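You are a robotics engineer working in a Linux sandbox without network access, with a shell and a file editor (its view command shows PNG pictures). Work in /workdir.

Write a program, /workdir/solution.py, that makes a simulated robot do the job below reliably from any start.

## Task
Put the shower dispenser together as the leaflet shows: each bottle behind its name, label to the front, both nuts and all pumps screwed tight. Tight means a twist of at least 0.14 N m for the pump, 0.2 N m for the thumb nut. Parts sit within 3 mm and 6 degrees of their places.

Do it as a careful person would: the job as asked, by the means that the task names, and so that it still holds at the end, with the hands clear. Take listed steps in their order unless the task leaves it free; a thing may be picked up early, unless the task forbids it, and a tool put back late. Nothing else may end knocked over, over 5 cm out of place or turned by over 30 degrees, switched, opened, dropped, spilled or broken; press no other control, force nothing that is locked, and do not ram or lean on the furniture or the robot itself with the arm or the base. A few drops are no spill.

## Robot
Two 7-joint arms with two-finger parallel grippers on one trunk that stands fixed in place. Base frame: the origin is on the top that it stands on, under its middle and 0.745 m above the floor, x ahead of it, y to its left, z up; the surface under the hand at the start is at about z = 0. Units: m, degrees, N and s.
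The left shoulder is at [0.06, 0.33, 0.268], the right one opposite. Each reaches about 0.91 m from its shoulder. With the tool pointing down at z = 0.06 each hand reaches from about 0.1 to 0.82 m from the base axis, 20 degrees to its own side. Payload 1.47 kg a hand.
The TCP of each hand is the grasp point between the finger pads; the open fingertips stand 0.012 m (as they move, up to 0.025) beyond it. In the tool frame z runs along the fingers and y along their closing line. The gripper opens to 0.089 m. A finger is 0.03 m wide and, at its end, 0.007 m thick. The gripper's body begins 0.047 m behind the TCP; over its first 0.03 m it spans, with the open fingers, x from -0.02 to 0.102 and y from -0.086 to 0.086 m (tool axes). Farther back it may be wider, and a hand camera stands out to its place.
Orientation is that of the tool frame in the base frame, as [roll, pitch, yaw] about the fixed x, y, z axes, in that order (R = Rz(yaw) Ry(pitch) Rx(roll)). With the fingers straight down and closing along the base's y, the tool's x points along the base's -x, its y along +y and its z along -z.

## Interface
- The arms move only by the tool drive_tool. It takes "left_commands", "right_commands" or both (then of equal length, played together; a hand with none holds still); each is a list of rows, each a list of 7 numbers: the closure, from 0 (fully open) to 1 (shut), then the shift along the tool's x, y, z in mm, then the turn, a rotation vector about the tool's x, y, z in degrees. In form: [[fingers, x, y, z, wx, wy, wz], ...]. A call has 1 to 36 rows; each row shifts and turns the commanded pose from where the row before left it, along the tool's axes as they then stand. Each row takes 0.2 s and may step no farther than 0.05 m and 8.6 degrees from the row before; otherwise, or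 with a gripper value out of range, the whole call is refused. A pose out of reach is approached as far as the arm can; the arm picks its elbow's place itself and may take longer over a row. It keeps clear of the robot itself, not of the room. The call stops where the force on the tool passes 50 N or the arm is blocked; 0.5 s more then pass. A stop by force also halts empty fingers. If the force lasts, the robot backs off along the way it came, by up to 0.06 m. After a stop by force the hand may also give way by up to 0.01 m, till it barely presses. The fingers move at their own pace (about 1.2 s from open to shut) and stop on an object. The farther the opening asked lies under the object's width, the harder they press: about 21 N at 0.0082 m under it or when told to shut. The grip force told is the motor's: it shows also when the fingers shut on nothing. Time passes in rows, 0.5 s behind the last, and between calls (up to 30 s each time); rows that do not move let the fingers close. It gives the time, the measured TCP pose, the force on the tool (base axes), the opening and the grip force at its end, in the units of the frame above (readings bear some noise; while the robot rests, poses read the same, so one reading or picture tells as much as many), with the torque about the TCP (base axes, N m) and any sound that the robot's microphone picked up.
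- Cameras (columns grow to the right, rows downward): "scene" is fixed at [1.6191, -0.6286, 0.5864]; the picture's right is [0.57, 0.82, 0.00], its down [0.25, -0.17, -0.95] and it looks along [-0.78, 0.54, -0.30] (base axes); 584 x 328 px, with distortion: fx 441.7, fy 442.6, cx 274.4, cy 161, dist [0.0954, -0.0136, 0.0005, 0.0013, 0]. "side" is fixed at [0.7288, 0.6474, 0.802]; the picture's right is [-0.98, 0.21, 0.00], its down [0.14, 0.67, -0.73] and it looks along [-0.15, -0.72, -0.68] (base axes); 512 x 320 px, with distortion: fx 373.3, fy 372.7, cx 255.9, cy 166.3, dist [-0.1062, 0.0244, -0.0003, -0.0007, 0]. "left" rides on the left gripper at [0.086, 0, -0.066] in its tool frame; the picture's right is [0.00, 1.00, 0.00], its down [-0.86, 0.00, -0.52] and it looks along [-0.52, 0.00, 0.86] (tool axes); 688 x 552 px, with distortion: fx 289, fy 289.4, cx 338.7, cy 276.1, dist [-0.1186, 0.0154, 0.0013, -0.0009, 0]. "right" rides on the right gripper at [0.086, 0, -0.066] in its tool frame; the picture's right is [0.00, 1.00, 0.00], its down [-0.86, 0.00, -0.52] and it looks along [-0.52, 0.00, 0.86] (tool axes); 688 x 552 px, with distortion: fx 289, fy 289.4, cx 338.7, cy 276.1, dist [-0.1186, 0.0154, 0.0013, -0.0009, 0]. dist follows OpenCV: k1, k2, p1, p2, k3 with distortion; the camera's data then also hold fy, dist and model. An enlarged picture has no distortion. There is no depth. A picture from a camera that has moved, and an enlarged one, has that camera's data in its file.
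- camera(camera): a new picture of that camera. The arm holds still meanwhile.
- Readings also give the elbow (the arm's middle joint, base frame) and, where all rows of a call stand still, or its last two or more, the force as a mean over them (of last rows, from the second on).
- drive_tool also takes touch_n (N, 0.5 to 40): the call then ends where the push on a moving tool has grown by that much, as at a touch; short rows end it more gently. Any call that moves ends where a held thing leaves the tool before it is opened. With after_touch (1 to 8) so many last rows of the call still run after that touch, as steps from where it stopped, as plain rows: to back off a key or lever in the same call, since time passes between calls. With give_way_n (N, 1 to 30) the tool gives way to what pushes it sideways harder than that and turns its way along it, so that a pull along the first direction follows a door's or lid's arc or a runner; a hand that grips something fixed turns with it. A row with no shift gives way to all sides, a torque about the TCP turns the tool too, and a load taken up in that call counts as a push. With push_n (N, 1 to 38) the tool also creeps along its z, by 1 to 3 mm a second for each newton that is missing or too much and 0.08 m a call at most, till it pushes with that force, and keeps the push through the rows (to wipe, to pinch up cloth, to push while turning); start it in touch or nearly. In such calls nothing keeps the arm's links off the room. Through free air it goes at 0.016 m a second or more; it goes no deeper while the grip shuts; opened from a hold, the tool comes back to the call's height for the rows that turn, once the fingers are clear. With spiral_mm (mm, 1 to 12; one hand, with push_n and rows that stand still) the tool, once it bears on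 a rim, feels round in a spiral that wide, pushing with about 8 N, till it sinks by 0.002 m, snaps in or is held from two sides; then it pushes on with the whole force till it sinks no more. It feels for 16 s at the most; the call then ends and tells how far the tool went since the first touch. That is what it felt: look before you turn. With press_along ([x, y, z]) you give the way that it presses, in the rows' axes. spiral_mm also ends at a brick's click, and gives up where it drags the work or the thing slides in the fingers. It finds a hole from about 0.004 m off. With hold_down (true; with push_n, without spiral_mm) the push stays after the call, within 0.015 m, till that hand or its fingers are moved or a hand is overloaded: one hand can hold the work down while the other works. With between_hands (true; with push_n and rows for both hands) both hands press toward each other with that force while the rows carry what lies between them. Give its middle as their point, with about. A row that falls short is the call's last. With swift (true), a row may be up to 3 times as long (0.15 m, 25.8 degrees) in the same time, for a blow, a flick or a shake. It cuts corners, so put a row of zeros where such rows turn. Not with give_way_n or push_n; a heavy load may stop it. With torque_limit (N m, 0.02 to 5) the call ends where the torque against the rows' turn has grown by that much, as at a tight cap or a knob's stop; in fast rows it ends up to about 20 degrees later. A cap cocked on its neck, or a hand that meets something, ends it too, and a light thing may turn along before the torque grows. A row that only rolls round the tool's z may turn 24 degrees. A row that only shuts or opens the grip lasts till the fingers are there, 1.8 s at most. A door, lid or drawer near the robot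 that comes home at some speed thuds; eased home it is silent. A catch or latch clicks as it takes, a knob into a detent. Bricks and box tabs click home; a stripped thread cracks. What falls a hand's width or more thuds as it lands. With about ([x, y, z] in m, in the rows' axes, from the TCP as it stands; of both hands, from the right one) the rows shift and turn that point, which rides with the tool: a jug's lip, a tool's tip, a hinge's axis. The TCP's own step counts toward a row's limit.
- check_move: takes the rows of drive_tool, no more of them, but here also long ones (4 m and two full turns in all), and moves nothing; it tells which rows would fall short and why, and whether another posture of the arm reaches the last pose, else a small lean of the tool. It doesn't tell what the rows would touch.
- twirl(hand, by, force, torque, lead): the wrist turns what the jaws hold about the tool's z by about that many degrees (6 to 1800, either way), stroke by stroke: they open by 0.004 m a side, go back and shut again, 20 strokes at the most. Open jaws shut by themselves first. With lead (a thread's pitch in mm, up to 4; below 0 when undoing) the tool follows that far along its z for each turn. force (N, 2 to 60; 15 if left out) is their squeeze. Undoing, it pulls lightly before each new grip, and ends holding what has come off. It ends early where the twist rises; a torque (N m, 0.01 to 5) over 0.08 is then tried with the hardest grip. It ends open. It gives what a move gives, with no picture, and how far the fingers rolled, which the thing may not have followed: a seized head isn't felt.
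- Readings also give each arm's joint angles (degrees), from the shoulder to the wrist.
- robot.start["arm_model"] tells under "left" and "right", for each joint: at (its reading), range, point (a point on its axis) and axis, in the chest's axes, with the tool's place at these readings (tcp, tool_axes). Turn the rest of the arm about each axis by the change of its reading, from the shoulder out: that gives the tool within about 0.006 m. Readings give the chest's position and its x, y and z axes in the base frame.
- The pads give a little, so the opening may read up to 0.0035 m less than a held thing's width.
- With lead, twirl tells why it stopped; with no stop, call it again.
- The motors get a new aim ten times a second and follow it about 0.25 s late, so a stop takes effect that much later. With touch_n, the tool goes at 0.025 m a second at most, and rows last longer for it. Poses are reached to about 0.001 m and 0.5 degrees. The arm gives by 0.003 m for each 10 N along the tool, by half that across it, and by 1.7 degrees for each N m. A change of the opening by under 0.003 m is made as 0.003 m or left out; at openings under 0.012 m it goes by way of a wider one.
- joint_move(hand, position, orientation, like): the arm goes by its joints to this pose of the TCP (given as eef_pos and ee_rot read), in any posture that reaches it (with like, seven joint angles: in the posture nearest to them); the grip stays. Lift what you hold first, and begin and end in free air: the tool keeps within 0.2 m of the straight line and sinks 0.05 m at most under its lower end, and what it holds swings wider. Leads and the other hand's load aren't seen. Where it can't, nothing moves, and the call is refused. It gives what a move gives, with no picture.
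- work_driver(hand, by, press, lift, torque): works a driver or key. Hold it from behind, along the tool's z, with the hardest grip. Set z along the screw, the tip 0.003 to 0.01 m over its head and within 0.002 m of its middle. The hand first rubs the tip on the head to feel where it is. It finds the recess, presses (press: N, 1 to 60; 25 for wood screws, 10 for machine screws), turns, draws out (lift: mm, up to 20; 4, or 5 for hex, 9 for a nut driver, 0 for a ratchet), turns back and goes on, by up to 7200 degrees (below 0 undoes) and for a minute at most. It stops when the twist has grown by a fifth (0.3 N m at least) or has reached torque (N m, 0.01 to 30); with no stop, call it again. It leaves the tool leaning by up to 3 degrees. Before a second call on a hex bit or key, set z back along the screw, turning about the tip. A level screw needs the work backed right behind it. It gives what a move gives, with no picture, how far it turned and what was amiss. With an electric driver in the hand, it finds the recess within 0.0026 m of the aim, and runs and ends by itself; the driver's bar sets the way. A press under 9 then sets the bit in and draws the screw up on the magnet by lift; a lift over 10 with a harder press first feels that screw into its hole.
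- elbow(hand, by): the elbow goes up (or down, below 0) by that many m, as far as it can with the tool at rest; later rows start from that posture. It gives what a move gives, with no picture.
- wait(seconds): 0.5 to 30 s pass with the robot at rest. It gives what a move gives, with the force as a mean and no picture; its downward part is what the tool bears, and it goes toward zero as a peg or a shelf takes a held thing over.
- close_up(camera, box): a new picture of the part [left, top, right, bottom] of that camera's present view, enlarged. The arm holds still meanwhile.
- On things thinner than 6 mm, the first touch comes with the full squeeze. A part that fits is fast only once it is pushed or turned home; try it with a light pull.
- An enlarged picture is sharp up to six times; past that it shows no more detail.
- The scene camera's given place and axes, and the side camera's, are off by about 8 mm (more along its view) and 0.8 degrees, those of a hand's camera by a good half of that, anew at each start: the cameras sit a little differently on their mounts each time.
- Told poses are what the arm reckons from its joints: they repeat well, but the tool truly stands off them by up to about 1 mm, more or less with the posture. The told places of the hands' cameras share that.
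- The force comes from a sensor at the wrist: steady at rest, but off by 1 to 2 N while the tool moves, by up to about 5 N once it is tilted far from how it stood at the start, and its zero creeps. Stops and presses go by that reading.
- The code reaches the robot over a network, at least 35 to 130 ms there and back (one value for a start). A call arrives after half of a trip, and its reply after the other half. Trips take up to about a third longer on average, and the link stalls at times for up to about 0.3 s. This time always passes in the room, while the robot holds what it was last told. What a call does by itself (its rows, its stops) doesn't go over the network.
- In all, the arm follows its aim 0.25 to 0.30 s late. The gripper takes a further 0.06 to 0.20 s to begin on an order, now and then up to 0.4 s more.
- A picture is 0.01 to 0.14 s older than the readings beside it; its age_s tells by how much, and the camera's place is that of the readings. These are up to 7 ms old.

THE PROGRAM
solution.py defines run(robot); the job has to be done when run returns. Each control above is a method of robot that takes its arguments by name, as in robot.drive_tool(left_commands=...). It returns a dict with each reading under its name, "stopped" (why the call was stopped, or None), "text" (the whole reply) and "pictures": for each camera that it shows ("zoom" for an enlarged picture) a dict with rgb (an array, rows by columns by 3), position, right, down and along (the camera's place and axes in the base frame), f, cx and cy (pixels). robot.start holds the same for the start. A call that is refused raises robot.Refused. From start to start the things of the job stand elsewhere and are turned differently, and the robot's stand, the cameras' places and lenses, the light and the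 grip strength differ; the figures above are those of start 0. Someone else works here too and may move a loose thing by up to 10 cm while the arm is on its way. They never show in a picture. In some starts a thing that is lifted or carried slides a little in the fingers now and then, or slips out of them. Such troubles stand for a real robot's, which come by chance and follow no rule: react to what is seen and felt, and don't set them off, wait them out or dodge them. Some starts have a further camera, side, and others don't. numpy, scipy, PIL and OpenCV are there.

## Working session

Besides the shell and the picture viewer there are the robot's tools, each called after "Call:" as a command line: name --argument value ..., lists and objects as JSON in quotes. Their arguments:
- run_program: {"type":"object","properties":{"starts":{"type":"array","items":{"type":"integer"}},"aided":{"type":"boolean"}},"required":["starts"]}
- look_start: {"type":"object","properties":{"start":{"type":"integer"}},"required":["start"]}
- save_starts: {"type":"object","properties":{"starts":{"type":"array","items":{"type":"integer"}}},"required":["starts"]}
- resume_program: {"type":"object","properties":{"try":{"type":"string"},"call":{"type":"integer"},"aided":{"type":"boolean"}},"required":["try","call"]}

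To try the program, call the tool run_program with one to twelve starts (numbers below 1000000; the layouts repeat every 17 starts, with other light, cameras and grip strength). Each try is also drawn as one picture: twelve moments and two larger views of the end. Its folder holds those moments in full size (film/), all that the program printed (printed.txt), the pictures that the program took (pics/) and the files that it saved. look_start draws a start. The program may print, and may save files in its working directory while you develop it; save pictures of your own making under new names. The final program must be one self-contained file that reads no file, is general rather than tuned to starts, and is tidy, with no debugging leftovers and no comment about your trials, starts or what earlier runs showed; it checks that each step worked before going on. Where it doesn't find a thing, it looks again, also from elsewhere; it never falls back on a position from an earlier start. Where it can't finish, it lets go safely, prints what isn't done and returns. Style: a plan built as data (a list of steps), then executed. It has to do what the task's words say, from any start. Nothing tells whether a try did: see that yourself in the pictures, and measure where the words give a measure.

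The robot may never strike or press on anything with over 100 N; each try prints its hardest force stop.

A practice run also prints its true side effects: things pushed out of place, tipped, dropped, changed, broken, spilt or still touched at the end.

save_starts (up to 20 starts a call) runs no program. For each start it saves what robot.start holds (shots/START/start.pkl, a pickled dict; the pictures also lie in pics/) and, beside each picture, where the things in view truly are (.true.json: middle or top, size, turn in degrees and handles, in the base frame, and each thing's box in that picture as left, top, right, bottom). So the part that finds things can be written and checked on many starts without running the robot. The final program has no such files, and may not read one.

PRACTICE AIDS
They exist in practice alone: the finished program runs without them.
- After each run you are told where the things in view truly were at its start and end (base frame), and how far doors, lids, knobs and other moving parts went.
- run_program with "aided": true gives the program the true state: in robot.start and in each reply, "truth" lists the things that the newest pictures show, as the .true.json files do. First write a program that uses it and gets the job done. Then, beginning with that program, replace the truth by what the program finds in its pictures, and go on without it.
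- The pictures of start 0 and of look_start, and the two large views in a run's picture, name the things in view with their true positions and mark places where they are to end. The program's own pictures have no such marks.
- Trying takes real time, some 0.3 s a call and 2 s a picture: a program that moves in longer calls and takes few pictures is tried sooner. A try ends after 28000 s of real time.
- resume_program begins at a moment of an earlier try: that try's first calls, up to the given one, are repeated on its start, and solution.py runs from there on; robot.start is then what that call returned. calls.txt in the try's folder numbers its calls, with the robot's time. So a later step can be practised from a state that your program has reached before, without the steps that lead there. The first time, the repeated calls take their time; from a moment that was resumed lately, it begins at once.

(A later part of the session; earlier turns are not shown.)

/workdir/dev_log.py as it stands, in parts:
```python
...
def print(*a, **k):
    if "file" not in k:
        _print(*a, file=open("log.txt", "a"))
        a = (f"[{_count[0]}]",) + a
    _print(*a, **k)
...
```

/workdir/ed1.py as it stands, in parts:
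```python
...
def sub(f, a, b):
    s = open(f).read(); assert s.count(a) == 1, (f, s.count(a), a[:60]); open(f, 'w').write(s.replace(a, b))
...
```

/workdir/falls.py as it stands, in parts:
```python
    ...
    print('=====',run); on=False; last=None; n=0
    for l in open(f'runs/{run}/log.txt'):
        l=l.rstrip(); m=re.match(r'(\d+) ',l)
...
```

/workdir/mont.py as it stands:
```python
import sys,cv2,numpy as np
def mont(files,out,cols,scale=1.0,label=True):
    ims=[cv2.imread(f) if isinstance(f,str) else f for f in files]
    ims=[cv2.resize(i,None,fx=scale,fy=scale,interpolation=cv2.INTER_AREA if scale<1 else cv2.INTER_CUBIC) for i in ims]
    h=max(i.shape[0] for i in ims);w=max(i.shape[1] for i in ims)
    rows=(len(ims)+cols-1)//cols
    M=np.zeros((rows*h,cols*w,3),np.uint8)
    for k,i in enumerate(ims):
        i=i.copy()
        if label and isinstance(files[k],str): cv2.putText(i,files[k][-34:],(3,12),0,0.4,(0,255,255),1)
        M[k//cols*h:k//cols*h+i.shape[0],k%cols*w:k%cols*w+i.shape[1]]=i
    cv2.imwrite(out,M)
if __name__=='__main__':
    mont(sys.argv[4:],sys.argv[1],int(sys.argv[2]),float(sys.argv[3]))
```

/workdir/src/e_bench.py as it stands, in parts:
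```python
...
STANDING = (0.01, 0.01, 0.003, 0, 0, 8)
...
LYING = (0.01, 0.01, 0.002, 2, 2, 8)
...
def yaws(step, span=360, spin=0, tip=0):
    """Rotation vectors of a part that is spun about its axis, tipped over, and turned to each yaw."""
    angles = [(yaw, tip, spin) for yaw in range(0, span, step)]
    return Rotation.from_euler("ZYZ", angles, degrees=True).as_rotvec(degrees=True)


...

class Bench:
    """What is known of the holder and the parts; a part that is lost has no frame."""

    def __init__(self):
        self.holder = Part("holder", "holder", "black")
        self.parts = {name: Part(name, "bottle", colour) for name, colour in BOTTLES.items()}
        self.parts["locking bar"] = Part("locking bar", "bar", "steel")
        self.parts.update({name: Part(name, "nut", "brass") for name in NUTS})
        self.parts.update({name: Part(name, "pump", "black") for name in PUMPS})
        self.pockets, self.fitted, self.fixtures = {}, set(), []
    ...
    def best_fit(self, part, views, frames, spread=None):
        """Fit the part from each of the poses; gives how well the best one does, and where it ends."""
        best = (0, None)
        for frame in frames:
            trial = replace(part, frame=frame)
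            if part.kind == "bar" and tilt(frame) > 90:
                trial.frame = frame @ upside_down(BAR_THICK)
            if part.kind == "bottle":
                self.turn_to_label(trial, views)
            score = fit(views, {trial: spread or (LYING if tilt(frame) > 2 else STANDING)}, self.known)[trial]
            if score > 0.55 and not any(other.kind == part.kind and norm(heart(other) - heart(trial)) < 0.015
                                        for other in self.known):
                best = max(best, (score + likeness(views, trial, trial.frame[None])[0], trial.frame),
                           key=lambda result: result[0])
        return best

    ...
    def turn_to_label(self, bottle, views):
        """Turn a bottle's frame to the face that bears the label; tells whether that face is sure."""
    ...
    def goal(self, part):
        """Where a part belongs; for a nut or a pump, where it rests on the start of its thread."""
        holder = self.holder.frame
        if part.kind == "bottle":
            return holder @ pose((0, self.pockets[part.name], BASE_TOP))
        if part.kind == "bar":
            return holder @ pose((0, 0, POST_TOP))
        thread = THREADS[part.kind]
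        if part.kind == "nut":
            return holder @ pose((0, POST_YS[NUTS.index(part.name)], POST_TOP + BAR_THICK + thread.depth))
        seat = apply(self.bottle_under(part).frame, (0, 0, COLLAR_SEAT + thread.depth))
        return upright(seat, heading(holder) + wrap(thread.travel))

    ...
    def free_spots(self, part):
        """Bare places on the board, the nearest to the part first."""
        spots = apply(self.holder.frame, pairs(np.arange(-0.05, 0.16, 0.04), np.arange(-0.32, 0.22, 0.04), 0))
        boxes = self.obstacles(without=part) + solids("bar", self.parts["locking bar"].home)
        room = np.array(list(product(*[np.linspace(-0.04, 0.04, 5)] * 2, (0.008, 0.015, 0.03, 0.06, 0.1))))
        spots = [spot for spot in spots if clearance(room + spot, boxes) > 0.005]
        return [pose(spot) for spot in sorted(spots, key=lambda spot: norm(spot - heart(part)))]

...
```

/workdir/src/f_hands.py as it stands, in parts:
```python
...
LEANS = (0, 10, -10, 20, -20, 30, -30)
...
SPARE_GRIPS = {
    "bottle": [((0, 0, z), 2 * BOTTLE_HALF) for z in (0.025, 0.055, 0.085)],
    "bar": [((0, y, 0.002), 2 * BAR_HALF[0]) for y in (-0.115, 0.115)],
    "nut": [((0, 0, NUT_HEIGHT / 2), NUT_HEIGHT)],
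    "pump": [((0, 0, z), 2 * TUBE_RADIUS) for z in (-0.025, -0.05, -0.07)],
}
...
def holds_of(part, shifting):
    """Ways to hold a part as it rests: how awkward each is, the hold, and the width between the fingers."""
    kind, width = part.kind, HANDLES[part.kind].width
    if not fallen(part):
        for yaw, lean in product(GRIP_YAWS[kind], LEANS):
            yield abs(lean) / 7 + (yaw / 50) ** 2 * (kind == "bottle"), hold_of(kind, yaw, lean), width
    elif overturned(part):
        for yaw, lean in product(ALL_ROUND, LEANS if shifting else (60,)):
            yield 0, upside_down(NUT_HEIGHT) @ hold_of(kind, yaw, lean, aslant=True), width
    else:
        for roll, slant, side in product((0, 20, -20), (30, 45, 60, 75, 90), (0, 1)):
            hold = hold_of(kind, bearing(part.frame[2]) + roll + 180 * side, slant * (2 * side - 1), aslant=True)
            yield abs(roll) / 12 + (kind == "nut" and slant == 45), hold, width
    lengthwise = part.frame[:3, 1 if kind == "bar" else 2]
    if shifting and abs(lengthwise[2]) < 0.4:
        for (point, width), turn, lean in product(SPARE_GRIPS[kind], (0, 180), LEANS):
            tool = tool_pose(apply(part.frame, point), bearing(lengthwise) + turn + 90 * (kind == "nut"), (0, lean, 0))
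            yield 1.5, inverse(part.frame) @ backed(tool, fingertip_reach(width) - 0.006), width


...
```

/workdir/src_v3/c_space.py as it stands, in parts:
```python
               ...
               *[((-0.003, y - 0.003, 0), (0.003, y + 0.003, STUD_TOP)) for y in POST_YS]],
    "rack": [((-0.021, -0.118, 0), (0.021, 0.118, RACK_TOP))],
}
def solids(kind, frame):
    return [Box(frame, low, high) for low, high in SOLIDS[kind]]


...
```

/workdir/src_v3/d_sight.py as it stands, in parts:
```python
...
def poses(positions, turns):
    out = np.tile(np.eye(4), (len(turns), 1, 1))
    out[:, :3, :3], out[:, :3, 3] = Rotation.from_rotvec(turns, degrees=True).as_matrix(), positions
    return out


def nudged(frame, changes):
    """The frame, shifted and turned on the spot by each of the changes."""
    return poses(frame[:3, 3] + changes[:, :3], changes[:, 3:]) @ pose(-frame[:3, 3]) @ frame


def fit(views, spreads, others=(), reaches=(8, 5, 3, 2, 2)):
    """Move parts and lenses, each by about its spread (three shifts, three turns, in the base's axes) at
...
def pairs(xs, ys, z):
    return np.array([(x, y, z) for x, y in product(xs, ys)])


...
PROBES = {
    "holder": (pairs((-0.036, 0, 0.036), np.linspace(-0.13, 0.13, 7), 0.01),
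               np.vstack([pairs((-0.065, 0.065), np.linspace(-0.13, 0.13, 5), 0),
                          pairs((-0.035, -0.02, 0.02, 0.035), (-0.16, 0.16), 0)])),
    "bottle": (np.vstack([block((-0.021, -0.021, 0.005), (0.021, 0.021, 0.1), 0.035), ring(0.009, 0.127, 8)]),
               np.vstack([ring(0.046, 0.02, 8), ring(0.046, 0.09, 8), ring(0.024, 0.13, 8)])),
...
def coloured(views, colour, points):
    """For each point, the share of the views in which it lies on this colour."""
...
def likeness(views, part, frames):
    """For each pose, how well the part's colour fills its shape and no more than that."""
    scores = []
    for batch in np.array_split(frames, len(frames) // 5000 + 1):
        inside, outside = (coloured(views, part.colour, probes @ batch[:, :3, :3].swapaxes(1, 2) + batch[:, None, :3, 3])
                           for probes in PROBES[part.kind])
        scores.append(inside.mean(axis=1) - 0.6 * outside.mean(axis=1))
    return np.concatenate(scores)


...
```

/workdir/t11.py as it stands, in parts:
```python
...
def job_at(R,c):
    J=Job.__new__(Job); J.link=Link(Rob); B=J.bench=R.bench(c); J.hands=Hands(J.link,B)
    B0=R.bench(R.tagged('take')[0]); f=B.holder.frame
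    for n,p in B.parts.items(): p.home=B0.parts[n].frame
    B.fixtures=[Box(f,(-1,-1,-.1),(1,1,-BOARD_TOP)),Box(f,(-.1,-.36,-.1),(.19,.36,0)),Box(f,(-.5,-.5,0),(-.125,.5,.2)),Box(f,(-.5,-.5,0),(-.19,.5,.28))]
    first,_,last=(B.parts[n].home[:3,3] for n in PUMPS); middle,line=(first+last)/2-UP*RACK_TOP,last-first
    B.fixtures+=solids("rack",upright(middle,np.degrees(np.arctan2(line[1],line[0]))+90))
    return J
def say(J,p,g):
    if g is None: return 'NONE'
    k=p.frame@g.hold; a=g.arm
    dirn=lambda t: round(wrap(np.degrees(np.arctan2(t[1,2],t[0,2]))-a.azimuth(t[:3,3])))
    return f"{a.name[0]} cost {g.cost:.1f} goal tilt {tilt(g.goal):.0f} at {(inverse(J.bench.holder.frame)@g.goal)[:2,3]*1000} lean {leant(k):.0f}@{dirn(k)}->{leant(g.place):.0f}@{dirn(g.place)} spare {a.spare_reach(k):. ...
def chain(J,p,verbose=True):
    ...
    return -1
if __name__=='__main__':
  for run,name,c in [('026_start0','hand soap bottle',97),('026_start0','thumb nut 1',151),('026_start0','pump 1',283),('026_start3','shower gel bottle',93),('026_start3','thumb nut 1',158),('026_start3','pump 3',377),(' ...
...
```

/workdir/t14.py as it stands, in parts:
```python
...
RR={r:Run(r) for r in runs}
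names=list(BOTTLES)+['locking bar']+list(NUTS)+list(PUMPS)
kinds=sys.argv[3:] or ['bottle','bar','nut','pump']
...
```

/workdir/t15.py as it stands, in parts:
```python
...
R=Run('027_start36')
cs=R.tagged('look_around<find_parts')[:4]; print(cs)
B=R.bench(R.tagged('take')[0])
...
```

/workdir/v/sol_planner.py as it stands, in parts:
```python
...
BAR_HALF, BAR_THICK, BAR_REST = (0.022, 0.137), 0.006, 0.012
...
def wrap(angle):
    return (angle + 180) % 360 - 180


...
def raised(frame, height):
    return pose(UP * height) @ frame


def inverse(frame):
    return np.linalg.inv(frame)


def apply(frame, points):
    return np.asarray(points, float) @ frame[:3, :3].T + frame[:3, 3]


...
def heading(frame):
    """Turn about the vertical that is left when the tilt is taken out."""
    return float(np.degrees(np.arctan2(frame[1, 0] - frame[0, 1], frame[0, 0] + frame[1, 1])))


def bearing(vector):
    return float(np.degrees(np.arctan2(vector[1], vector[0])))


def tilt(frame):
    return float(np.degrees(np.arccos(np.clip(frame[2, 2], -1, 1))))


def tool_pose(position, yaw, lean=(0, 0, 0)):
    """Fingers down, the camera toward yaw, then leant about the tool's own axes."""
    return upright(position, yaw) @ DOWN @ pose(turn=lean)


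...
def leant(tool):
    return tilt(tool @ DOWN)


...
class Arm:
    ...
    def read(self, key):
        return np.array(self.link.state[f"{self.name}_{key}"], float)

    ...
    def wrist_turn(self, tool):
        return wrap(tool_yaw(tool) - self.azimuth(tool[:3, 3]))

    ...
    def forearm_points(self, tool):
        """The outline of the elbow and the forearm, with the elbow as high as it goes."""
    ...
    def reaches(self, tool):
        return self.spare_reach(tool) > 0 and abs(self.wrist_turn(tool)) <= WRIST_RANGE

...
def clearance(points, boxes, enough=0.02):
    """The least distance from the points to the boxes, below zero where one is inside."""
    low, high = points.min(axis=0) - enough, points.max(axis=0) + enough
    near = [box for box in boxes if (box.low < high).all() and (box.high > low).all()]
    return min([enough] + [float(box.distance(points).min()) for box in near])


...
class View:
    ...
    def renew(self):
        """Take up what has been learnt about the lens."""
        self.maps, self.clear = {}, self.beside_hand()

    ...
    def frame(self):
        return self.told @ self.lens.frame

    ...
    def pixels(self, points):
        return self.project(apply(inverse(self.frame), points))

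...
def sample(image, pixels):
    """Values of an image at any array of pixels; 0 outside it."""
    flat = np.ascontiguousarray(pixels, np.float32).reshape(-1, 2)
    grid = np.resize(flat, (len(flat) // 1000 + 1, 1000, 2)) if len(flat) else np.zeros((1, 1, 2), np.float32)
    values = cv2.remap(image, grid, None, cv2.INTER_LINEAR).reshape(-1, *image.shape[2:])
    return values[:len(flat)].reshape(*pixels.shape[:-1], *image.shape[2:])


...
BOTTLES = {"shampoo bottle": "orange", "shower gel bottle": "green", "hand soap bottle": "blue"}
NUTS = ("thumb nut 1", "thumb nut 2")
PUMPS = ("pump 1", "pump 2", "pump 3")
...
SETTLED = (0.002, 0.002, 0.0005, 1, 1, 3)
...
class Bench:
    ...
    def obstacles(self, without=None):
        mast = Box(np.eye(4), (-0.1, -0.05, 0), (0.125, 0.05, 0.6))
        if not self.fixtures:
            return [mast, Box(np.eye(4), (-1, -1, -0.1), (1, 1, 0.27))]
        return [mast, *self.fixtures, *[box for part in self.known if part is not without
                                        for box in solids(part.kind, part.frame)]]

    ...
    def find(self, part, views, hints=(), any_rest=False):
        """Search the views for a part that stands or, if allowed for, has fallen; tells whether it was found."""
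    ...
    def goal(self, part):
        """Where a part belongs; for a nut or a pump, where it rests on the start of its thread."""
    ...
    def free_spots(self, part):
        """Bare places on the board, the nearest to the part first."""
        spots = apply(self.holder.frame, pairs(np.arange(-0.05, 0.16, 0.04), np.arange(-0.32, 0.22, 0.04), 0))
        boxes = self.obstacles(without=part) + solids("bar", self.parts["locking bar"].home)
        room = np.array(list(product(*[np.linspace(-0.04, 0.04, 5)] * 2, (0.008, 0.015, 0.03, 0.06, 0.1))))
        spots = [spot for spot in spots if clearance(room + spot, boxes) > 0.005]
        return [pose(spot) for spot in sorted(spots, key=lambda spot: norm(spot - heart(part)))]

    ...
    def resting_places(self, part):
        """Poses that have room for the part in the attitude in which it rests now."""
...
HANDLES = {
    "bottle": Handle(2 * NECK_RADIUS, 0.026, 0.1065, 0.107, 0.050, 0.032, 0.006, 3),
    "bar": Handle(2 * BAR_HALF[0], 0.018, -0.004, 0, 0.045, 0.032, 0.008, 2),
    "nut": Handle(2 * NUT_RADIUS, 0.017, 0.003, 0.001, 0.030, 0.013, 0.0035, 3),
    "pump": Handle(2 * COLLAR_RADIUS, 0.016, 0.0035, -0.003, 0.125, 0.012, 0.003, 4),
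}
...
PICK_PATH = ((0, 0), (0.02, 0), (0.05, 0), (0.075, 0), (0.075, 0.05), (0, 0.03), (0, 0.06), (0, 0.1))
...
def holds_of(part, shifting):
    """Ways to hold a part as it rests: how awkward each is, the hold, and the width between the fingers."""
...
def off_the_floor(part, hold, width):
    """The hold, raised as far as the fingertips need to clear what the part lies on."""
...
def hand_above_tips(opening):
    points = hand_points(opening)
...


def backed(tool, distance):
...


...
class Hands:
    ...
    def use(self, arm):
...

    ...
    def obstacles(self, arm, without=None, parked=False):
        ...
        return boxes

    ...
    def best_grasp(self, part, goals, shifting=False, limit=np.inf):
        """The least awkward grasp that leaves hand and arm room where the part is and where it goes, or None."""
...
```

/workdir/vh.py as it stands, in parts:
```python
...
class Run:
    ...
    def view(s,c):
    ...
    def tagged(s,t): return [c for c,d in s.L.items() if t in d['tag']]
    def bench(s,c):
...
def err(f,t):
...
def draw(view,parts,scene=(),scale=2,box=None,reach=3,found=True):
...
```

View /workdir/v/a.png

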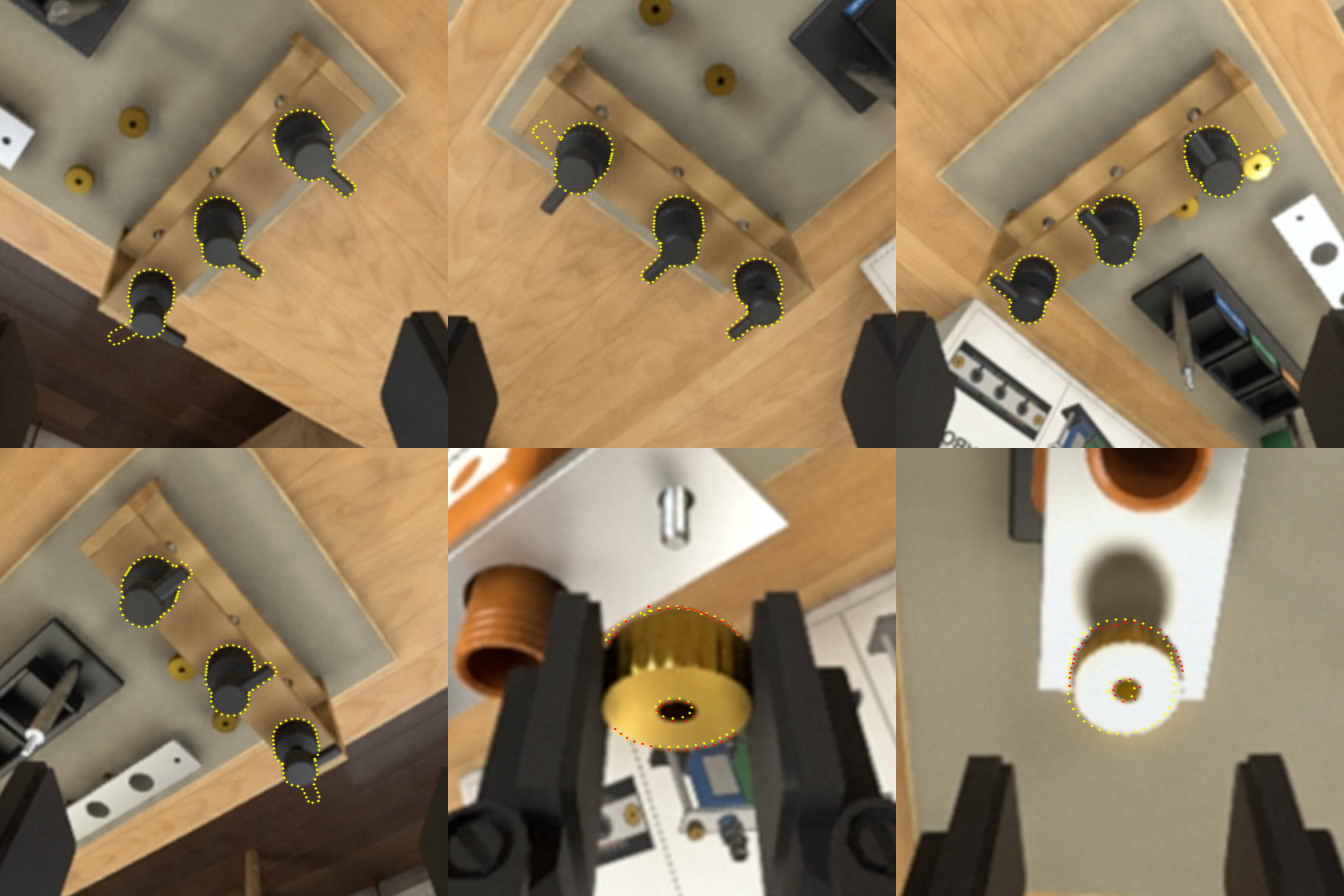

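```bash
cd /workdir && cp -r src src_v4 && cat > t16.py <<'E'
from t11 import *
import sys
from collections import Counter
def load(k):
    run,name,f=pickle.load(open(f'v/case_{k}.pk','rb')); R=Run(run); J=job_at(R,R.tagged('take')[0]); B=J.bench
    names=list(BOTTLES)+['locking bar']+list(NUTS)+list(PUMPS)
    for n in names[:names.index(name)]: B.parts[n].frame=B.goal(B.parts[n]); B.fitted.add(B.parts[n])
    p=B.parts[name]; p.frame=f; return J,p
if __name__=='__main__':
  for k in sys.argv[1:]:
    J,p=load(k); H=J.hands; B=J.bench
    print('==',k,p.name,(inverse(B.holder.frame)@p.frame)[:2,3]*1000,'base',p.frame[:2,3]*1000)
    ok=[]
    for (awk,hold,w),arm in product(holds_of(p,True),H.arms):
        pick=p.frame@off_the_floor(p,hold,w); pts=hand_above_tips(w+HANDLES[p.kind].play)
        if leant(pick)>66 or not(arm.reaches(pick) and arm.reaches(raised(pick,.15))): continue
        boxes=H.obstacles(arm,p,True)
        m=clearance(np.vstack([apply(raised(backed(pick,b),u),pts) for b,u in PICK_PATH]+[arm.forearm_points(pick)]),boxes)
        if m>.002: ok.append((arm.name[0],round(m*1000),round(w*1000),round(leant(pick)),round(arm.wrist_turn(pick))))
    print('  picks',ok[:12])
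    print('  lift test',say(J,p,H.best_grasp(p,[raised(p.frame,.1)],shifting=True)))
    pl=B.resting_places(p); print('  any shift',len(pl),say(J,p,H.best_grasp(p,pl,shifting=True)))
    print('  spots',np.array([(inverse(B.holder.frame)@s)[:2,3]*1000 for s in B.free_spots(p)]).round().astype(int).tolist())
    chain(J,p)
E
python3 t16.py 1_1 1_9 1_20 1_30 1_33 1_49 1_59
```

```text
== 1_1 thumb nut 2 [ 36.5 161.7] base [551.2 231.8]
  picks [('l', 12, 16, 30, 12)]
  lift test l cost 2.4 goal tilt 90 at [ 36.5 161.7] lean 30@-168->30@-168 spare 0.07 0.06
  any shift 360 l cost 5.0 goal tilt 90 at [ 77.8 204.5] lean 30@-168->30@127 spare 0.07 0.09
  spots [[30, 200], [70, 200], [-10, 200], [110, 200], [-50, 200], [150, 200], [30, -200], [70, -200], [-10, -200], [110, -200], [-50, -200], [150, -200], [30, -240], [70, -240], [-10, -240], [110, -240], [-50, -240], [150, -240], [30, -280], [70, -280], [-10, -280], [110, -280], [-50, -280], [150, -280], [30, -320], [70, -320], [-10, -320], [110, -320], [-50, -320], [150, -320]]
    NONE None 8 s
== 1_9 thumb nut 1 [ 25.6 157.4] base [541.5 127.8]
  picks [('l', 2, 25, 30, 15), ('l', 3, 25, 30, 30), ('l', 2, 25, 30, 45)]
  lift test l cost 4.7 goal tilt 180 at [ 25.6 157.4] lean 30@-135->30@-135 spare 0.09 0.08
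  any shift 27 NONE
  spots [[-10, 200], [-50, 200], [150, 200], [30, -200], [-10, -200], [70, -200], [-50, -200], [110, -200], [150, -200], [30, -240], [-10, -240], [70, -240], [-50, -240], [110, -240], [150, -240], [30, -280], [-10, -280], [70, -280], [-50, -280], [110, -280], [150, -280], [30, -320], [-10, -320], [70, -320], [-50, -320], [110, -320], [150, -320]]
    NONE None 2 s
== 1_20 pump 1 [ 42.  197.2] base [556.4 167.5]
  picks [('l', 3, 6, 0, -20), ('l', 8, 6, 20, -20), ('l', 17, 6, 30, -20), ('l', 10, 6, 0, -19), ('l', 3, 6, 10, -19), ('l', 19, 6, 10, -19), ('l', 7, 6, 20, -19), ('l', 20, 6, 20, -19), ('l', 20, 6, 0, -19), ('l', 17, 6, 10, -19), ('l', 20, 6, 10, -18), ('l', 4, 6, 20, -19)]
  lift test l cost 1.5 goal tilt 96 at [ 42.  197.2] lean 0@142->0@142 spare 0.13 0.11
  any shift 272 l cost 2.5 goal tilt 96 at [ 75.3 186.1] lean 0@142->0@124 spare 0.13 0.11
  spots [[30, 200], [70, 200], [-10, 200], [110, 200], [-50, 200], [150, 200], [30, -200], [70, -200], [-10, -200], [110, -200], [-50, -200], [150, -200], [30, -240], [70, -240], [-10, -240], [110, -240], [-50, -240], [150, -240], [30, -280], [70, -280], [-10, -280], [110, -280], [-50, -280], [150, -280], [30, -320], [70, -320], [-10, -320], [110, -320], [-50, -320], [150, -320]]
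    NONE None 4 s
== 1_30 thumb nut 2 [ 65.9 217. ] base [580.3 187.2]
  picks [('l', 12, 25, 20, -72), ('l', 13, 25, 20, -57), ('l', 6, 25, 30, -57), ('l', 4, 25, 20, -42), ('l', 10, 25, 30, -42)]
  lift test l cost 0.5 goal tilt 180 at [ 65.9 217. ] lean 20@123->20@123 spare 0.12 0.11
  any shift 30 l cost 0.7 goal tilt 180 at [110. 200.] lean 20@123->20@123 spare 0.12 0.07
  spots [[70, 200], [30, 200], [110, 200], [-10, 200], [150, 200], [-50, 200], [70, -200], [30, -200], [110, -200], [-10, -200], [150, -200], [-50, -200], [70, -240], [30, -240], [110, -240], [-10, -240], [150, -240], [-50, -240], [70, -280], [30, -280], [110, -280], [-10, -280], [150, -280], [-50, -280], [70, -320], [30, -320], [110, -320], [-10, -320], [150, -320], [-50, -320]]
    NONE None 2 s
== 1_33 pump 3 [204.4 222.3] base [668.9 191.8]
  picks [('l', 20, 6, 0, 27), ('l', 17, 6, 10, 27), ('l', 3, 6, 20, 27), ('l', 20, 6, 0, 26), ('l', 20, 6, 10, 26), ('l', 19, 6, 20, 26), ('l', 4, 6, 30, 26), ('l', 20, 6, 0, 25), ('l', 20, 6, 10, 25), ('l', 20, 6, 20, 26), ('l', 19, 6, 30, 26)]
  lift test l cost 1.6 goal tilt 96 at [204.4 222.3] lean 10@26->10@26 spare 0.09 0.08
  any shift 271 l cost 1.6 goal tilt 96 at [164.4 203.9] lean 0@-87->0@-85 spare 0.05 0.08
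  spots [[150, 200], [110, 200], [70, 200], [30, 200], [-10, 200], [-50, 200], [150, -200], [110, -200], [70, -200], [30, -200], [150, -240], [-10, -200], [110, -240], [70, -240], [-50, -200], [30, -240], [150, -280], [-10, -240], [110, -280], [70, -280], [-50, -240], [30, -280], [-10, -280], [150, -320], [110, -320], [70, -320], [-50, -280], [30, -320], [-10, -320], [-50, -320]]
    NONE None 11 s
== 1_49 pump 2 [ 21.9 476.3] base [538.1 446.7]
  picks [('l', 12, 32, 21, 54), ('l', 12, 32, 21, -126), ('l', 20, 32, 6, 54), ('l', 20, 32, 6, -126), ('l', 15, 32, 41, 50), ('l', 20, 32, 29, 53), ('l', 9, 32, 29, -127), ('l', 20, 32, 21, 55), ('l', 20, 32, 21, -125), ('l', 20, 6, 0, -130), ('l', 20, 6, 10, -130), ('l', 20, 6, 10, -130)]
  lift test l cost 0.2 goal tilt 96 at [ 21.9 476.3] lean 6@54->6@54 spare 0.25 0.23
  any shift 271 l cost 2.4 goal tilt 96 at [ 43.6 194. ] lean 0@-7->0@-58 spare 0.18 0.12
  spots [[30, 200], [-10, 200], [70, 200], [-50, 200], [110, 200], [150, 200], [30, -200], [-10, -200], [70, -200], [-50, -200], [110, -200], [150, -200], [30, -240], [-10, -240], [70, -240], [-50, -240], [110, -240], [150, -240], [30, -280], [-10, -280], [70, -280], [-50, -280], [110, -280], [150, -280], [30, -320], [-10, -320], [70, -320], [-50, -320], [110, -320], [150, -320]]
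    l cost 7.1 goal tilt 96 at [163.6 194. ] lean 0@-4->0@-62 spare 0.21 0.05 0.006 11 s
    NONE None 12 s
== 1_59 pump 3 [137.8 200.4] base [653.7 170.7]
  picks [('l', 9, 6, 10, 3), ('l', 18, 6, 0, 3), ('l', 6, 6, 10, 3), ('l', 20, 6, 0, 3), ('l', 20, 6, 10, 3), ('l', 9, 6, 20, 3)]
  lift test l cost 1.6 goal tilt 96 at [137.8 200.4] lean 10@3->10@3 spare 0.08 0.06
  any shift 275 l cost 1.5 goal tilt 96 at [124.6 196.9] lean 0@154->0@155 spare 0.05 0.06
  spots [[110, 200], [150, 200], [70, 200], [30, 200], [-10, 200], [-50, 200], [110, -200], [150, -200], [70, -200], [30, -200], [-10, -200], [-50, -200], [110, -240], [150, -240], [70, -240], [30, -240], [-10, -240], [-50, -240], [110, -280], [150, -280], [70, -280], [30, -280], [-10, -280], [-50, -280], [110, -320], [150, -320], [70, -320], [30, -320], [-10, -320], [-50, -320]]
    NONE None 13 s
```

```bash
cd /workdir && cat > t17.py <<'E'
from vh import *
from mont import mont
ims=[]
for run in ('027_start34','027_start15','027_start46'):
    R=Run(run); cs=R.tagged('inspect'); B=R.bench(cs[0]); f=B.holder.frame
    xs=np.arange(-.25,.35,.001); ys=np.arange(-.55,.6,.001)
    P=apply(f,np.stack(np.meshgrid(xs,ys,[0.0],indexing='ij'),-1).reshape(-1,3))
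    acc=[]
    for c in cs+R.tagged('look_around<find_parts'):
        v=R.view(c); px=v.pixels(P); ok=sample(v.clear,px)>.99; s=sample(v.rgb,px); s[~ok]=np.nan; acc.append(s)
    a=np.array(acc); m=np.nanmedian(a[:4],0); m2=np.nanmedian(a,0); m=np.where(np.isnan(m),m2,m)
    im=np.nan_to_num(m).reshape(len(xs),len(ys),3)[:,:,::-1].astype(np.uint8).copy()
    for x in np.arange(-.2,.35,.1): cv2.line(im,(0,int((x+.25)*1000)),(15,int((x+.25)*1000)),(0,255,255)); cv2.putText(im,f'{x:.1f}',(16,int((x+.25)*1000)),0,.5,(0,255,255))
    for y in np.arange(-.5,.6,.1): cv2.line(im,(int((y+.55)*1000),585),(int((y+.55)*1000),600),(0,255,255)); cv2.putText(im,f'{y:.1f}',(int((y+.55)*1000),580),0,.5,(0,255,255))
    ims.append(im)
mont(ims,'v/a.png',1,0.8)
E
python3 t17.py 2>&1 | grep -v Warn
```

```text
  a=np.array(acc); m=np.nanmedian(a[:4],0); m2=np.nanmedian(a,0); m=np.where(np.isnan(m),m2,m)
```

View /workdir/v/a.png

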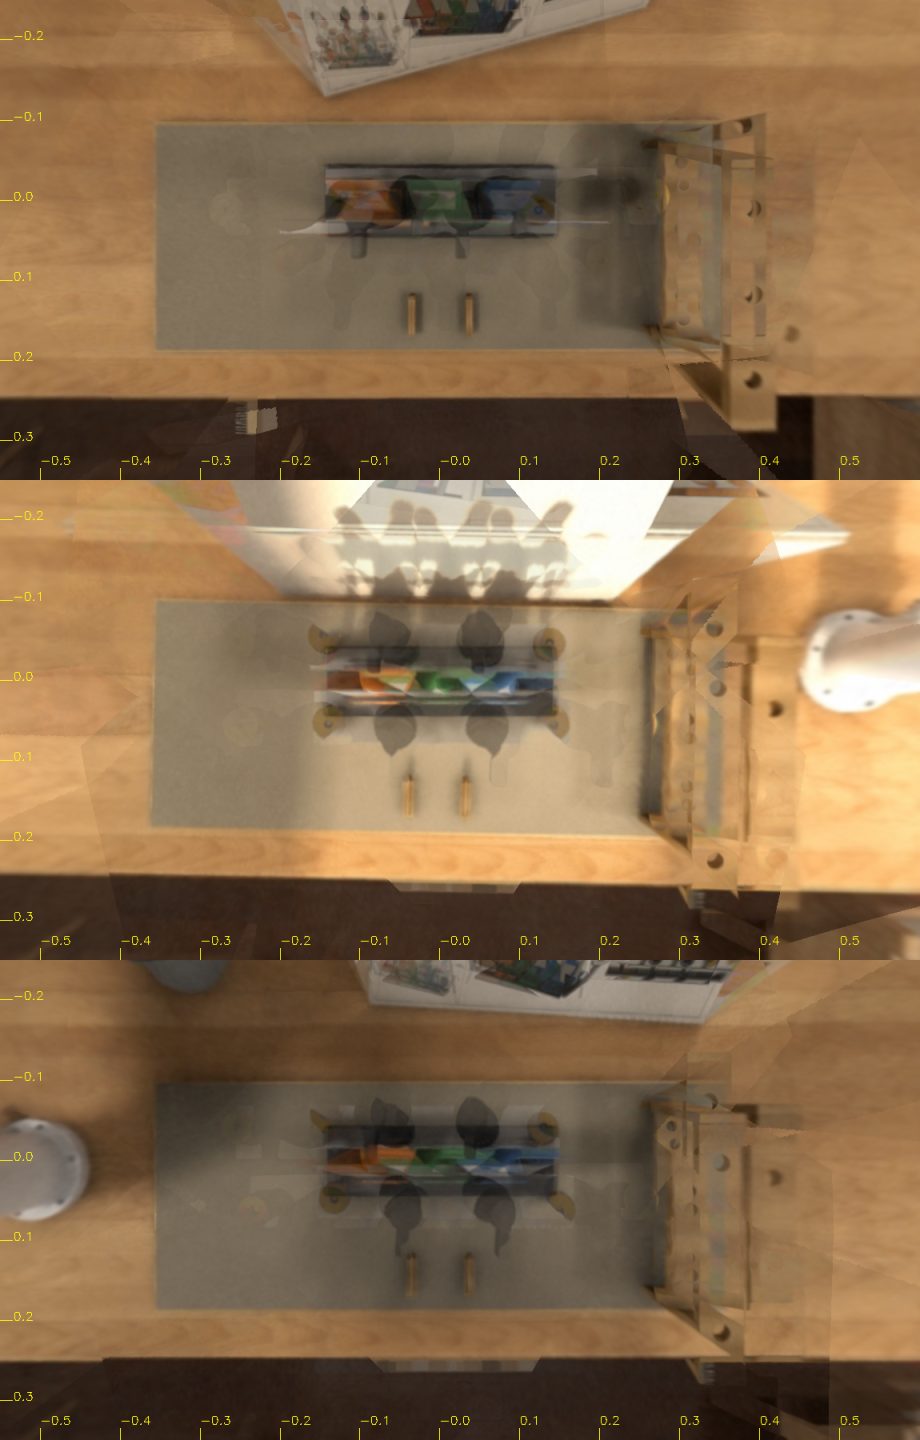

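```bash
cd /workdir && cat > e5.py <<'E'
from ed1 import *
sub('src/c_space.py','''    "rack": [''','''    "bar rest": [((-0.026, -0.042, -BAR_REST), (0.026, 0.042, 0.01))],
    "rack": [''')
s=open('src/e_bench.py').read(); s=s.replace('solids("bar", self.parts["locking bar"].home)','solids("bar rest", self.parts["locking bar"].home)'); open('src/e_bench.py','w').write(s)
sub('src/e_bench.py','''                self.turn_to_label(trial, views)
            score = fit(views, {trial: spread or (LYING if tilt(frame) > 2 else STANDING)}, self.known)[trial]
''','''                self.turn_to_label(trial, views)
            freedom = {trial: spread or (LYING if tilt(frame) > 2 else STANDING)}
            if part.kind == "pump":
                fit(views, freedom, self.known, reaches=(8, 5))
                turn_to_nozzle(trial, views)
            score = fit(views, freedom, self.known)[trial]
''')
sub('src/e_bench.py','''class Bench:
''','''def turn_to_nozzle(pump, views):
    """Spin a pump's frame to where the views show a narrow black ridge stand out from its head."""
    spins = pump.frame @ poses(np.zeros(3), yaws(5))
    probes = pairs(np.linspace(0.02, 0.03, 4), (-0.01, 0, 0.01), 0.035)
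    left, middle, right = coloured(views, pump.colour, at_each(spins, probes)).reshape(len(spins), 4, 3).mean(axis=1).T
    pump.frame = spins[np.argmax(middle - (left + right) / 2)]


class Bench:
''')
sub('src/d_sight.py','''        inside, outside = (coloured(views, part.colour, probes @ batch[:, :3, :3].swapaxes(1, 2) + batch[:, None, :3, 3])
                           for probes in PROBES[part.kind])
''','''        inside, outside = (coloured(views, part.colour, at_each(batch, probes)) for probes in PROBES[part.kind])
''')
sub('src/d_sight.py','''def nudged(frame''','''def at_each(frames, points):
    return points @ frames[:, :3, :3].swapaxes(1, 2) + frames[:, None, :3, 3]


def nudged(frame''')
sub('src/e_bench.py','wrap(thread.travel))','wrap(thread.travel + 4))')
sub('src/f_hands.py','''        for (point, width), turn, lean in product(SPARE_GRIPS[kind], (0, 180), LEANS):
            tool = tool_pose(apply(part.frame, point), bearing(lengthwise) + turn + 90 * (kind == "nut"), (0, lean, 0))
            yield 1.5, inverse''','''        for (point, width), turn, lean, roll in product(SPARE_GRIPS[kind], (0, 180), LEANS, (0, 12, -12)):
            if roll and kind != "pump":
                continue
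            tool = tool_pose(apply(part.frame, point), bearing(lengthwise) + turn + 90 * (kind == "nut"), (roll, lean, 0))
            yield 1.5 + abs(roll) / 12, inverse''')
E
python3 e5.py && ./build.sh && cat > t18.py <<'E'
from t16 import *
import glob
for f in sorted(glob.glob('v/case_*.pk')):
    k=f[7:-3]; J,p=load(k); print('==',k,p.name,(inverse(J.bench.holder.frame)@p.frame)[:2,3]*1000,flush=True); chain(J,p)
E
(OMP_NUM_THREADS=1 nohup python3 t18.py > v/mc2.txt 2>&1 &); cat t9.py | head -40
```

```text
1754 solution.py
from vh import *
import sys
for run in sys.argv[1:]:
    R=Run(run); t0=time.process_time()
    cs=R.tagged('find_holder')+R.tagged('find_parts'); V=[R.view(c) for c in cs]
    last=R.tagged('take')[0]
    B0=R.bench(last)
    for v in V:
        d=R.L[last]['lens'][v.d['cam']]; v.lens.frame=np.array(d[0]); v.lens.board=np.array(d[1]); v.renew()
    B=Bench(); B.holder.frame=B0.holder.frame; B.pockets=B0.pockets
    out=[]
    for p in B.parts.values():
        ok=B.find(p,V)
        if not ok: out.append((p.name,'MISS')); continue
        c=[q for q in B0.parts.values() if q.kind==p.kind and q.colour==p.colour and q.frame is not None]
        q=min(c,key=lambda q:norm(q.frame[:3,3]-p.frame[:3,3])); e=err(p.frame,q.frame)
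        out.append((p.name[:6],round(norm(e[:3]),1),round(e[5])))
    print(run,out,round(time.process_time()-t0))
```

```bash
cd /workdir && cat > t19.py <<'E'
from vh import *
import sys
for run in sys.argv[1:]:
    try: R=Run(run); last=R.tagged('take')[0]
    except Exception: continue
    B0=R.bench(last); out=[]
    for cs in (R.tagged('look_around<find_holder')[-8:],R.tagged('look_around<find_parts')[:4]):
        V=[R.view(c) for c in cs]
        for v in V:
            d=R.L[last]['lens'][v.d['cam']]; v.lens.frame=np.array(d[0]); v.lens.board=np.array(d[1]); v.renew()
        B=Bench(); B.holder.frame=B0.holder.frame; B.pockets=B0.pockets
        for n in PUMPS:
            p=B.parts[n]; out.append(round(heading(inverse(B.holder.frame)@p.frame)) if B.find(p,V) else None)
    print(run,out,flush=True)
E
OMP_NUM_THREADS=1 python3 t19.py $(ls runs | grep -E "^02[5-7]"); cat v/mc2.txt
```

```text
025_start21 [90, 90, 90, 90, 90, 90]
025_start22 [-100, 91, 88, 90, 90, 90]
025_start23 [-86, -118, 89, 90, None, None]
025_start26 [-99, -85, -113, 90, 90, 90]
025_start27 [90, -100, -113, 90, 91, 90]
025_start28 [-99, 90, -113, 90, 90, 90]
025_start29 [89, 90, 89, 90, 91, 90]
025_start30 [-99, -111, 90, 90, 90, 89]
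025_start31 [90, 90, 90, 90, 90, 90]
026_start0 [91, 90, 90, 90, 90, 90]
026_start10 [90, 90, 90, 90, 91, 90]
026_start3 [90, 90, 90, 90, 90, 90]
026_start6 [-124, 89, -102, 90, 90, 90]
026_start8 [90, -100, 89, 91, 91, 90]
027_start15 [-96, 89, 91, 90, 90, 91]
027_start33 [90, 91, 90, 90, 90, 90]
027_start34 [90, 90, -113, 90, 90, 90]
027_start35 [91, 90, 87, 90, 90, 91]
027_start36 [91, 90, 88, 91, 90, 90]
027_start37 [90, 90, 90, 90, 91, 90]
027_start40 [-112, 89, -103, 90, 90, 90]
027_start46 [-112, 90, 89, 90, 90, 90]
== 1_0 pump 1 [-55.2 202.3]
    NONE None 0 s
== 1_1 thumb nut 2 [ 36.5 161.7]
    l cost 3.7 goal tilt 90 at [ 141. -120.] lean 30@-168->30@-58 spare 0.07 0.06 0.016 15 s
    r cost 1.0 goal tilt 90 at [ 154.5 -207.8] lean 0@-102->0@24 spare 0.04 0.08 0.0246 4 s
    r cost 3.0 goal tilt 0 at [ 150. -200.] lean 30@-80->60@73 spare 0.09 0.10 0.0246 0 s
    final r cost 1.9 goal tilt 0 at [ -0. 122.] lean 10@27->10@0 spare 0.12 0.05
== 1_13 pump 1 [-31.3 191. ]
    NONE None 0 s
== 1_15 pump 3 [  1.4 206.1]
    l cost 5.9 goal tilt 96 at [ 152.2 -134.8] lean 16@-87->16@-19 spare 0.23 0.15 0.006 5 s
    l cost 3.3 goal tilt 0 at [119.6 270.1] lean 51@-75->45@67 spare 0.12 0.11 0.032 0 s
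    final l cost 1.6 goal tilt 0 at [ 0. 70.] lean 10@1->10@-16 spare 0.09 0.25
== 1_20 pump 1 [ 42.  197.2]
    l cost 2.6 goal tilt 96 at [159.4 131.6] lean 10@-19->10@66 spare 0.17 0.05 0.006 5 s
    l cost 3.1 goal tilt 0 at [  0. -70.] lean 36@73->60@-85 spare 0.09 0.07 0.032 0 s
    final r cost 0.6 goal tilt 0 at [  0. -70.] lean 0@-27->0@-27 spare 0.18 0.18
== 1_30 thumb nut 2 [ 65.9 217. ]
    l cost 1.3 goal tilt 180 at [110. 120.] lean 20@123->20@130 spare 0.12 0.04 0.0246 2 s
    r cost 0.5 goal tilt 180 at [ 110. -160.] lean 10@10->10@33 spare 0.06 0.17 0.0246 2 s
    r cost 2.7 goal tilt 90 at [ 110. -151.] lean 60@64->30@-106 spare 0.18 0.08 0.0246 0 s
    r cost 2.7 goal tilt 0 at [ 110. -160.] lean 60@78->30@-105 spare 0.13 0.08 0.0246 0 s
    final r cost 0.0 goal tilt 0 at [  0. 122.] lean 0@-14->0@-43 spare 0.13 0.08
== 1_31 pump 2 [-53.2 334.1]
    l cost 5.3 goal tilt 96 at [157.4 173. ] lean 23@135->23@96 spare 0.24 0.06 0.006 21 s
    l cost 2.4 goal tilt 0 at [0. 0.] lean 36@70->60@-99 spare 0.14 0.11 0.032 0 s
    final l cost 0.4 goal tilt 0 at [0. 0.] lean 0@30->0@30 spare 0.17 0.17
== 1_33 pump 3 [204.4 222.3]
    l cost 2.0 goal tilt 96 at [160.5 170.6] lean 10@27->10@62 spare 0.11 0.13 0.006 8 s
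    l cost 2.8 goal tilt 0 at [-0. 70.] lean 36@66->60@-63 spare 0.17 0.26 0.032 0 s
    final l cost 0.2 goal tilt 0 at [-0. 70.] lean 0@36->0@36 spare 0.19 0.19
== 1_37 pump 1 [ 16.8 315.8]
    NONE None 0 s
== 1_39 pump 1 [-84.1 198.2]
    NONE None 0 s
== 1_4 pump 2 [ 89.9 213.3]
    NONE None 0 s
== 1_43 pump 1 [-15.9 317. ]
    NONE None 0 s
== 1_49 pump 2 [ 21.9 476.3]
    l cost 0.7 goal tilt 96 at [156.  173.6] lean 6@54->6@84 spare 0.25 0.08 0.032 16 s
    l cost 2.5 goal tilt 0 at [0. 0.] lean 36@85->60@-80 spare 0.07 0.13 0.032 0 s
    final r cost 1.8 goal tilt 0 at [0. 0.] lean 0@-33->0@-33 spare 0.15 0.15
== 1_51 pump 1 [-96.6 243.9]
    NONE None 0 s
== 1_55 pump 2 [ 69.1 184.3]
    l cost 3.4 goal tilt 96 at [157.8 132.7] lean 16@55->16@92 spare 0.15 0.05 0.006 2 s
    r cost 2.6 goal tilt 0 at [0. 0.] lean 36@-19->60@93 spare 0.20 0.14 0.032 0 s
    final l cost 1.1 goal tilt 0 at [0. 0.] lean 0@39->0@39 spare 0.23 0.23
== 1_58 thumb nut 2 [  7.2 196. ]
    NONE None 0 s
== 1_59 pump 3 [137.8 200.4]
    l cost 3.1 goal tilt 96 at [161.1 110. ] lean 16@53->16@32 spare 0.07 0.04 0.006 21 s
    l cost 3.1 goal tilt 0 at [ 0. 70.] lean 36@-21->60@-66 spare 0.19 0.23 0.032 0 s
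    final l cost 0.2 goal tilt 0 at [ 0. 70.] lean 0@32->0@32 spare 0.15 0.15
== 1_8 pump 2 [-44.6 212.6]
    NONE None 0 s
== 1_9 thumb nut 1 [ 25.6 157.4]
    NONE None 3 s
== 2_5 shower gel bottle [ -47. -160.]
    NONE None 0 s
```

```bash
cd /workdir && grep -c . runs/025_start23/log.txt; grep "find pump" runs/025_start23/log.txt | head -8 | cut -c1-120; cat > t20.py <<'E'
from vh import *
import sys
for run in sys.argv[1:]:
    R=Run(run); n=0
    for l in open(f'runs/{run}/log.txt'):
        m=re.match(r'(\d+) ',l)
        if m: n=int(m.group(1))
        m=re.match(r"  # find (pump \d) (True|False) \{.*?\} (.*)",l)
        if m and n>60:
            cs=[c for c in R.L if c<=n][::-1]; zoom='zoom' in R.L[cs[0]]['cams']; use=[]
            for c in cs:
                if 'look_around<search' not in R.L[c]['tag'] or len(use)==4: break
                if ('zoom' in R.L[c]['cams'])==zoom: use.append(c)
            if not use: continue
            V=[R.view(c) for c in use]; B=R.bench(cs[0]); p=B.parts[m.group(1)]; hints=[p.frame] if p.frame is not None else []
            res=[]
            for on in (0,1):
                keep=G['turn_to_nozzle']
                if not on: G['turn_to_nozzle']=lambda *a:None
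                ok=B.find(p,V,hints,any_rest=True); G['turn_to_nozzle']=keep
                res.append((p.frame,fit(V,{replace(p):SETTLED},B.known,reaches=(2,)).popitem()[1]) if ok else (None,0))
            print(run,n,'zoom' if zoom else 'wide',round(res[0][1],2),round(res[1][1],2),err(res[1][0],res[0][0]) if res[0][0] is not None and res[1][0] is not None else None, round(tilt(res[1][0])) if res[1][0] is not None else None,flush=True)
E
OMP_NUM_THREADS=1 timeout 550 python3 t20.py 026_start0 026_start3 026_start6 026_start8 026_start10
```

```text
655
  # find pump 1 True {'pump 1': 0.9} ('at', [45.6, 271.7, 111.2, 0.0, -0.0, -109.4])
  # find pump 2 True {'pump 2': 0.91} ('at', [-29.9, 271.4, 111.5, 0.0, -0.0, -86.6])
  # find pump 3 True {'pump 3': 0.2} ('at', [121.2, 271.9, 111.1, 0.0, -0.0, -118.7])
  # find pump 1 True {'pump 1': 0.98} ('at', [-32.5, 270.7, 111.8, -0.0, -0.0, 90.4])
  # find pump 2 False {'pump 2': 0.26} None
  # find pump 3 False {'pump 3': 0.26} None
  # find pump 2 True {'pump 2': 0.72} ('at', [119.0, 270.4, 112.5, -0.0, -0.0, 90.9])
  # find pump 3 True {'pump 3': 0.63} ('at', [43.6, 270.3, 112.5, -0.0, -0.0, 91.3])
026_start0 269 wide 0.82 0.8 [-0.   0.  -0.   0.1  0.2  4.8] 90
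026_start0 282 zoom 0.74 0.72 [-0.1 -0.2 -0.  -0.6  0.3  1.1] 90
026_start3 336 wide 0.65 0.61 [ 1.2 -1.  -0.1 -0.3 -0.7  6.1] 85
026_start3 349 zoom 0 0 None None
026_start3 360 wide 0.72 0.66 [  0.5  -0.3   0.    0.9   1.3 -13.5] 86
026_start3 376 zoom 0.57 0.59 [ -0.4   0.3  -0.3   1.3   3.  -44.1] 88
026_start6 245 wide 0.67 0.62 [  3.   -3.    1.  -14.9  -9.5  27.1] 91
026_start6 257 zoom 0.58 0.6 [  0.    0.    0.    0.2  -0.1 -40.2] 108
026_start6 277 wide 0.84 0.84 [-0.  -0.   0.  -0.2 -0.  -0.4] 10
026_start6 289 zoom 0.8 0.8 [ 0.  -0.1  0.  -0.3  0.1 -0.4] 11
026_start6 302 wide 0.87 0.87 [-0.  -0.   0.  -0.1 -0.  -0.3] 11
026_start6 314 zoom 0.81 0.8 [ 0.  -0.1 -0.1 -0.3 -0.1 -0.4] 11
026_start6 348 wide 0.88 0.88 [-0.1 -0.1  0.1 -0.4  0.5 -0.7] 12
026_start6 360 zoom 0.76 0.77 [-0.   0.1 -0.   0.4  0.   0.5] 12
026_start6 397 wide 0.55 0.58 [-0.2 -0.3  0.  -2.1  2.1 -4.6] 14
026_start6 409 zoom 0.79 0.8 [ 0.  -0.  -0.  -0.3 -0.4 -0.4] 2
026_start8 206 wide 0.77 0.73 [ 0.2  0.9 -0.2  0.9  1.4  7. ] 90
026_start8 219 zoom 0.67 0.68 [ 0.1  0.1  0.1 -0.6 -0.  -4.4] 89
026_start8 241 wide 0 0 None None
026_start8 257 zoom 0 0 None None
```

```bash
cd /workdir && cat > t21.py <<'E'
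from vh import *
from mont import mont
ims=[]
for run,n,name in (('026_start3',376,'pump 3'),('026_start6',257,'pump 2')):
    R=Run(run); use=[c for c in R.L if c<=n and 'zoom' in R.L[c]['cams']][-4:]
    V=[R.view(c) for c in use]; B=R.bench(n); p=B.parts[name]; hints=[p.frame]
    for on in (0,1):
        keep=G['turn_to_nozzle']
        if not on: G['turn_to_nozzle']=lambda *a:None
        ok=B.find(p,V,hints,any_rest=True); G['turn_to_nozzle']=keep
        ims+=[draw(v,[p],scale=2,box=400,found=False) for v in V]
mont(ims,'v/a.png',4,0.7)
E
python3 t21.py
```

```text
(no output)
```

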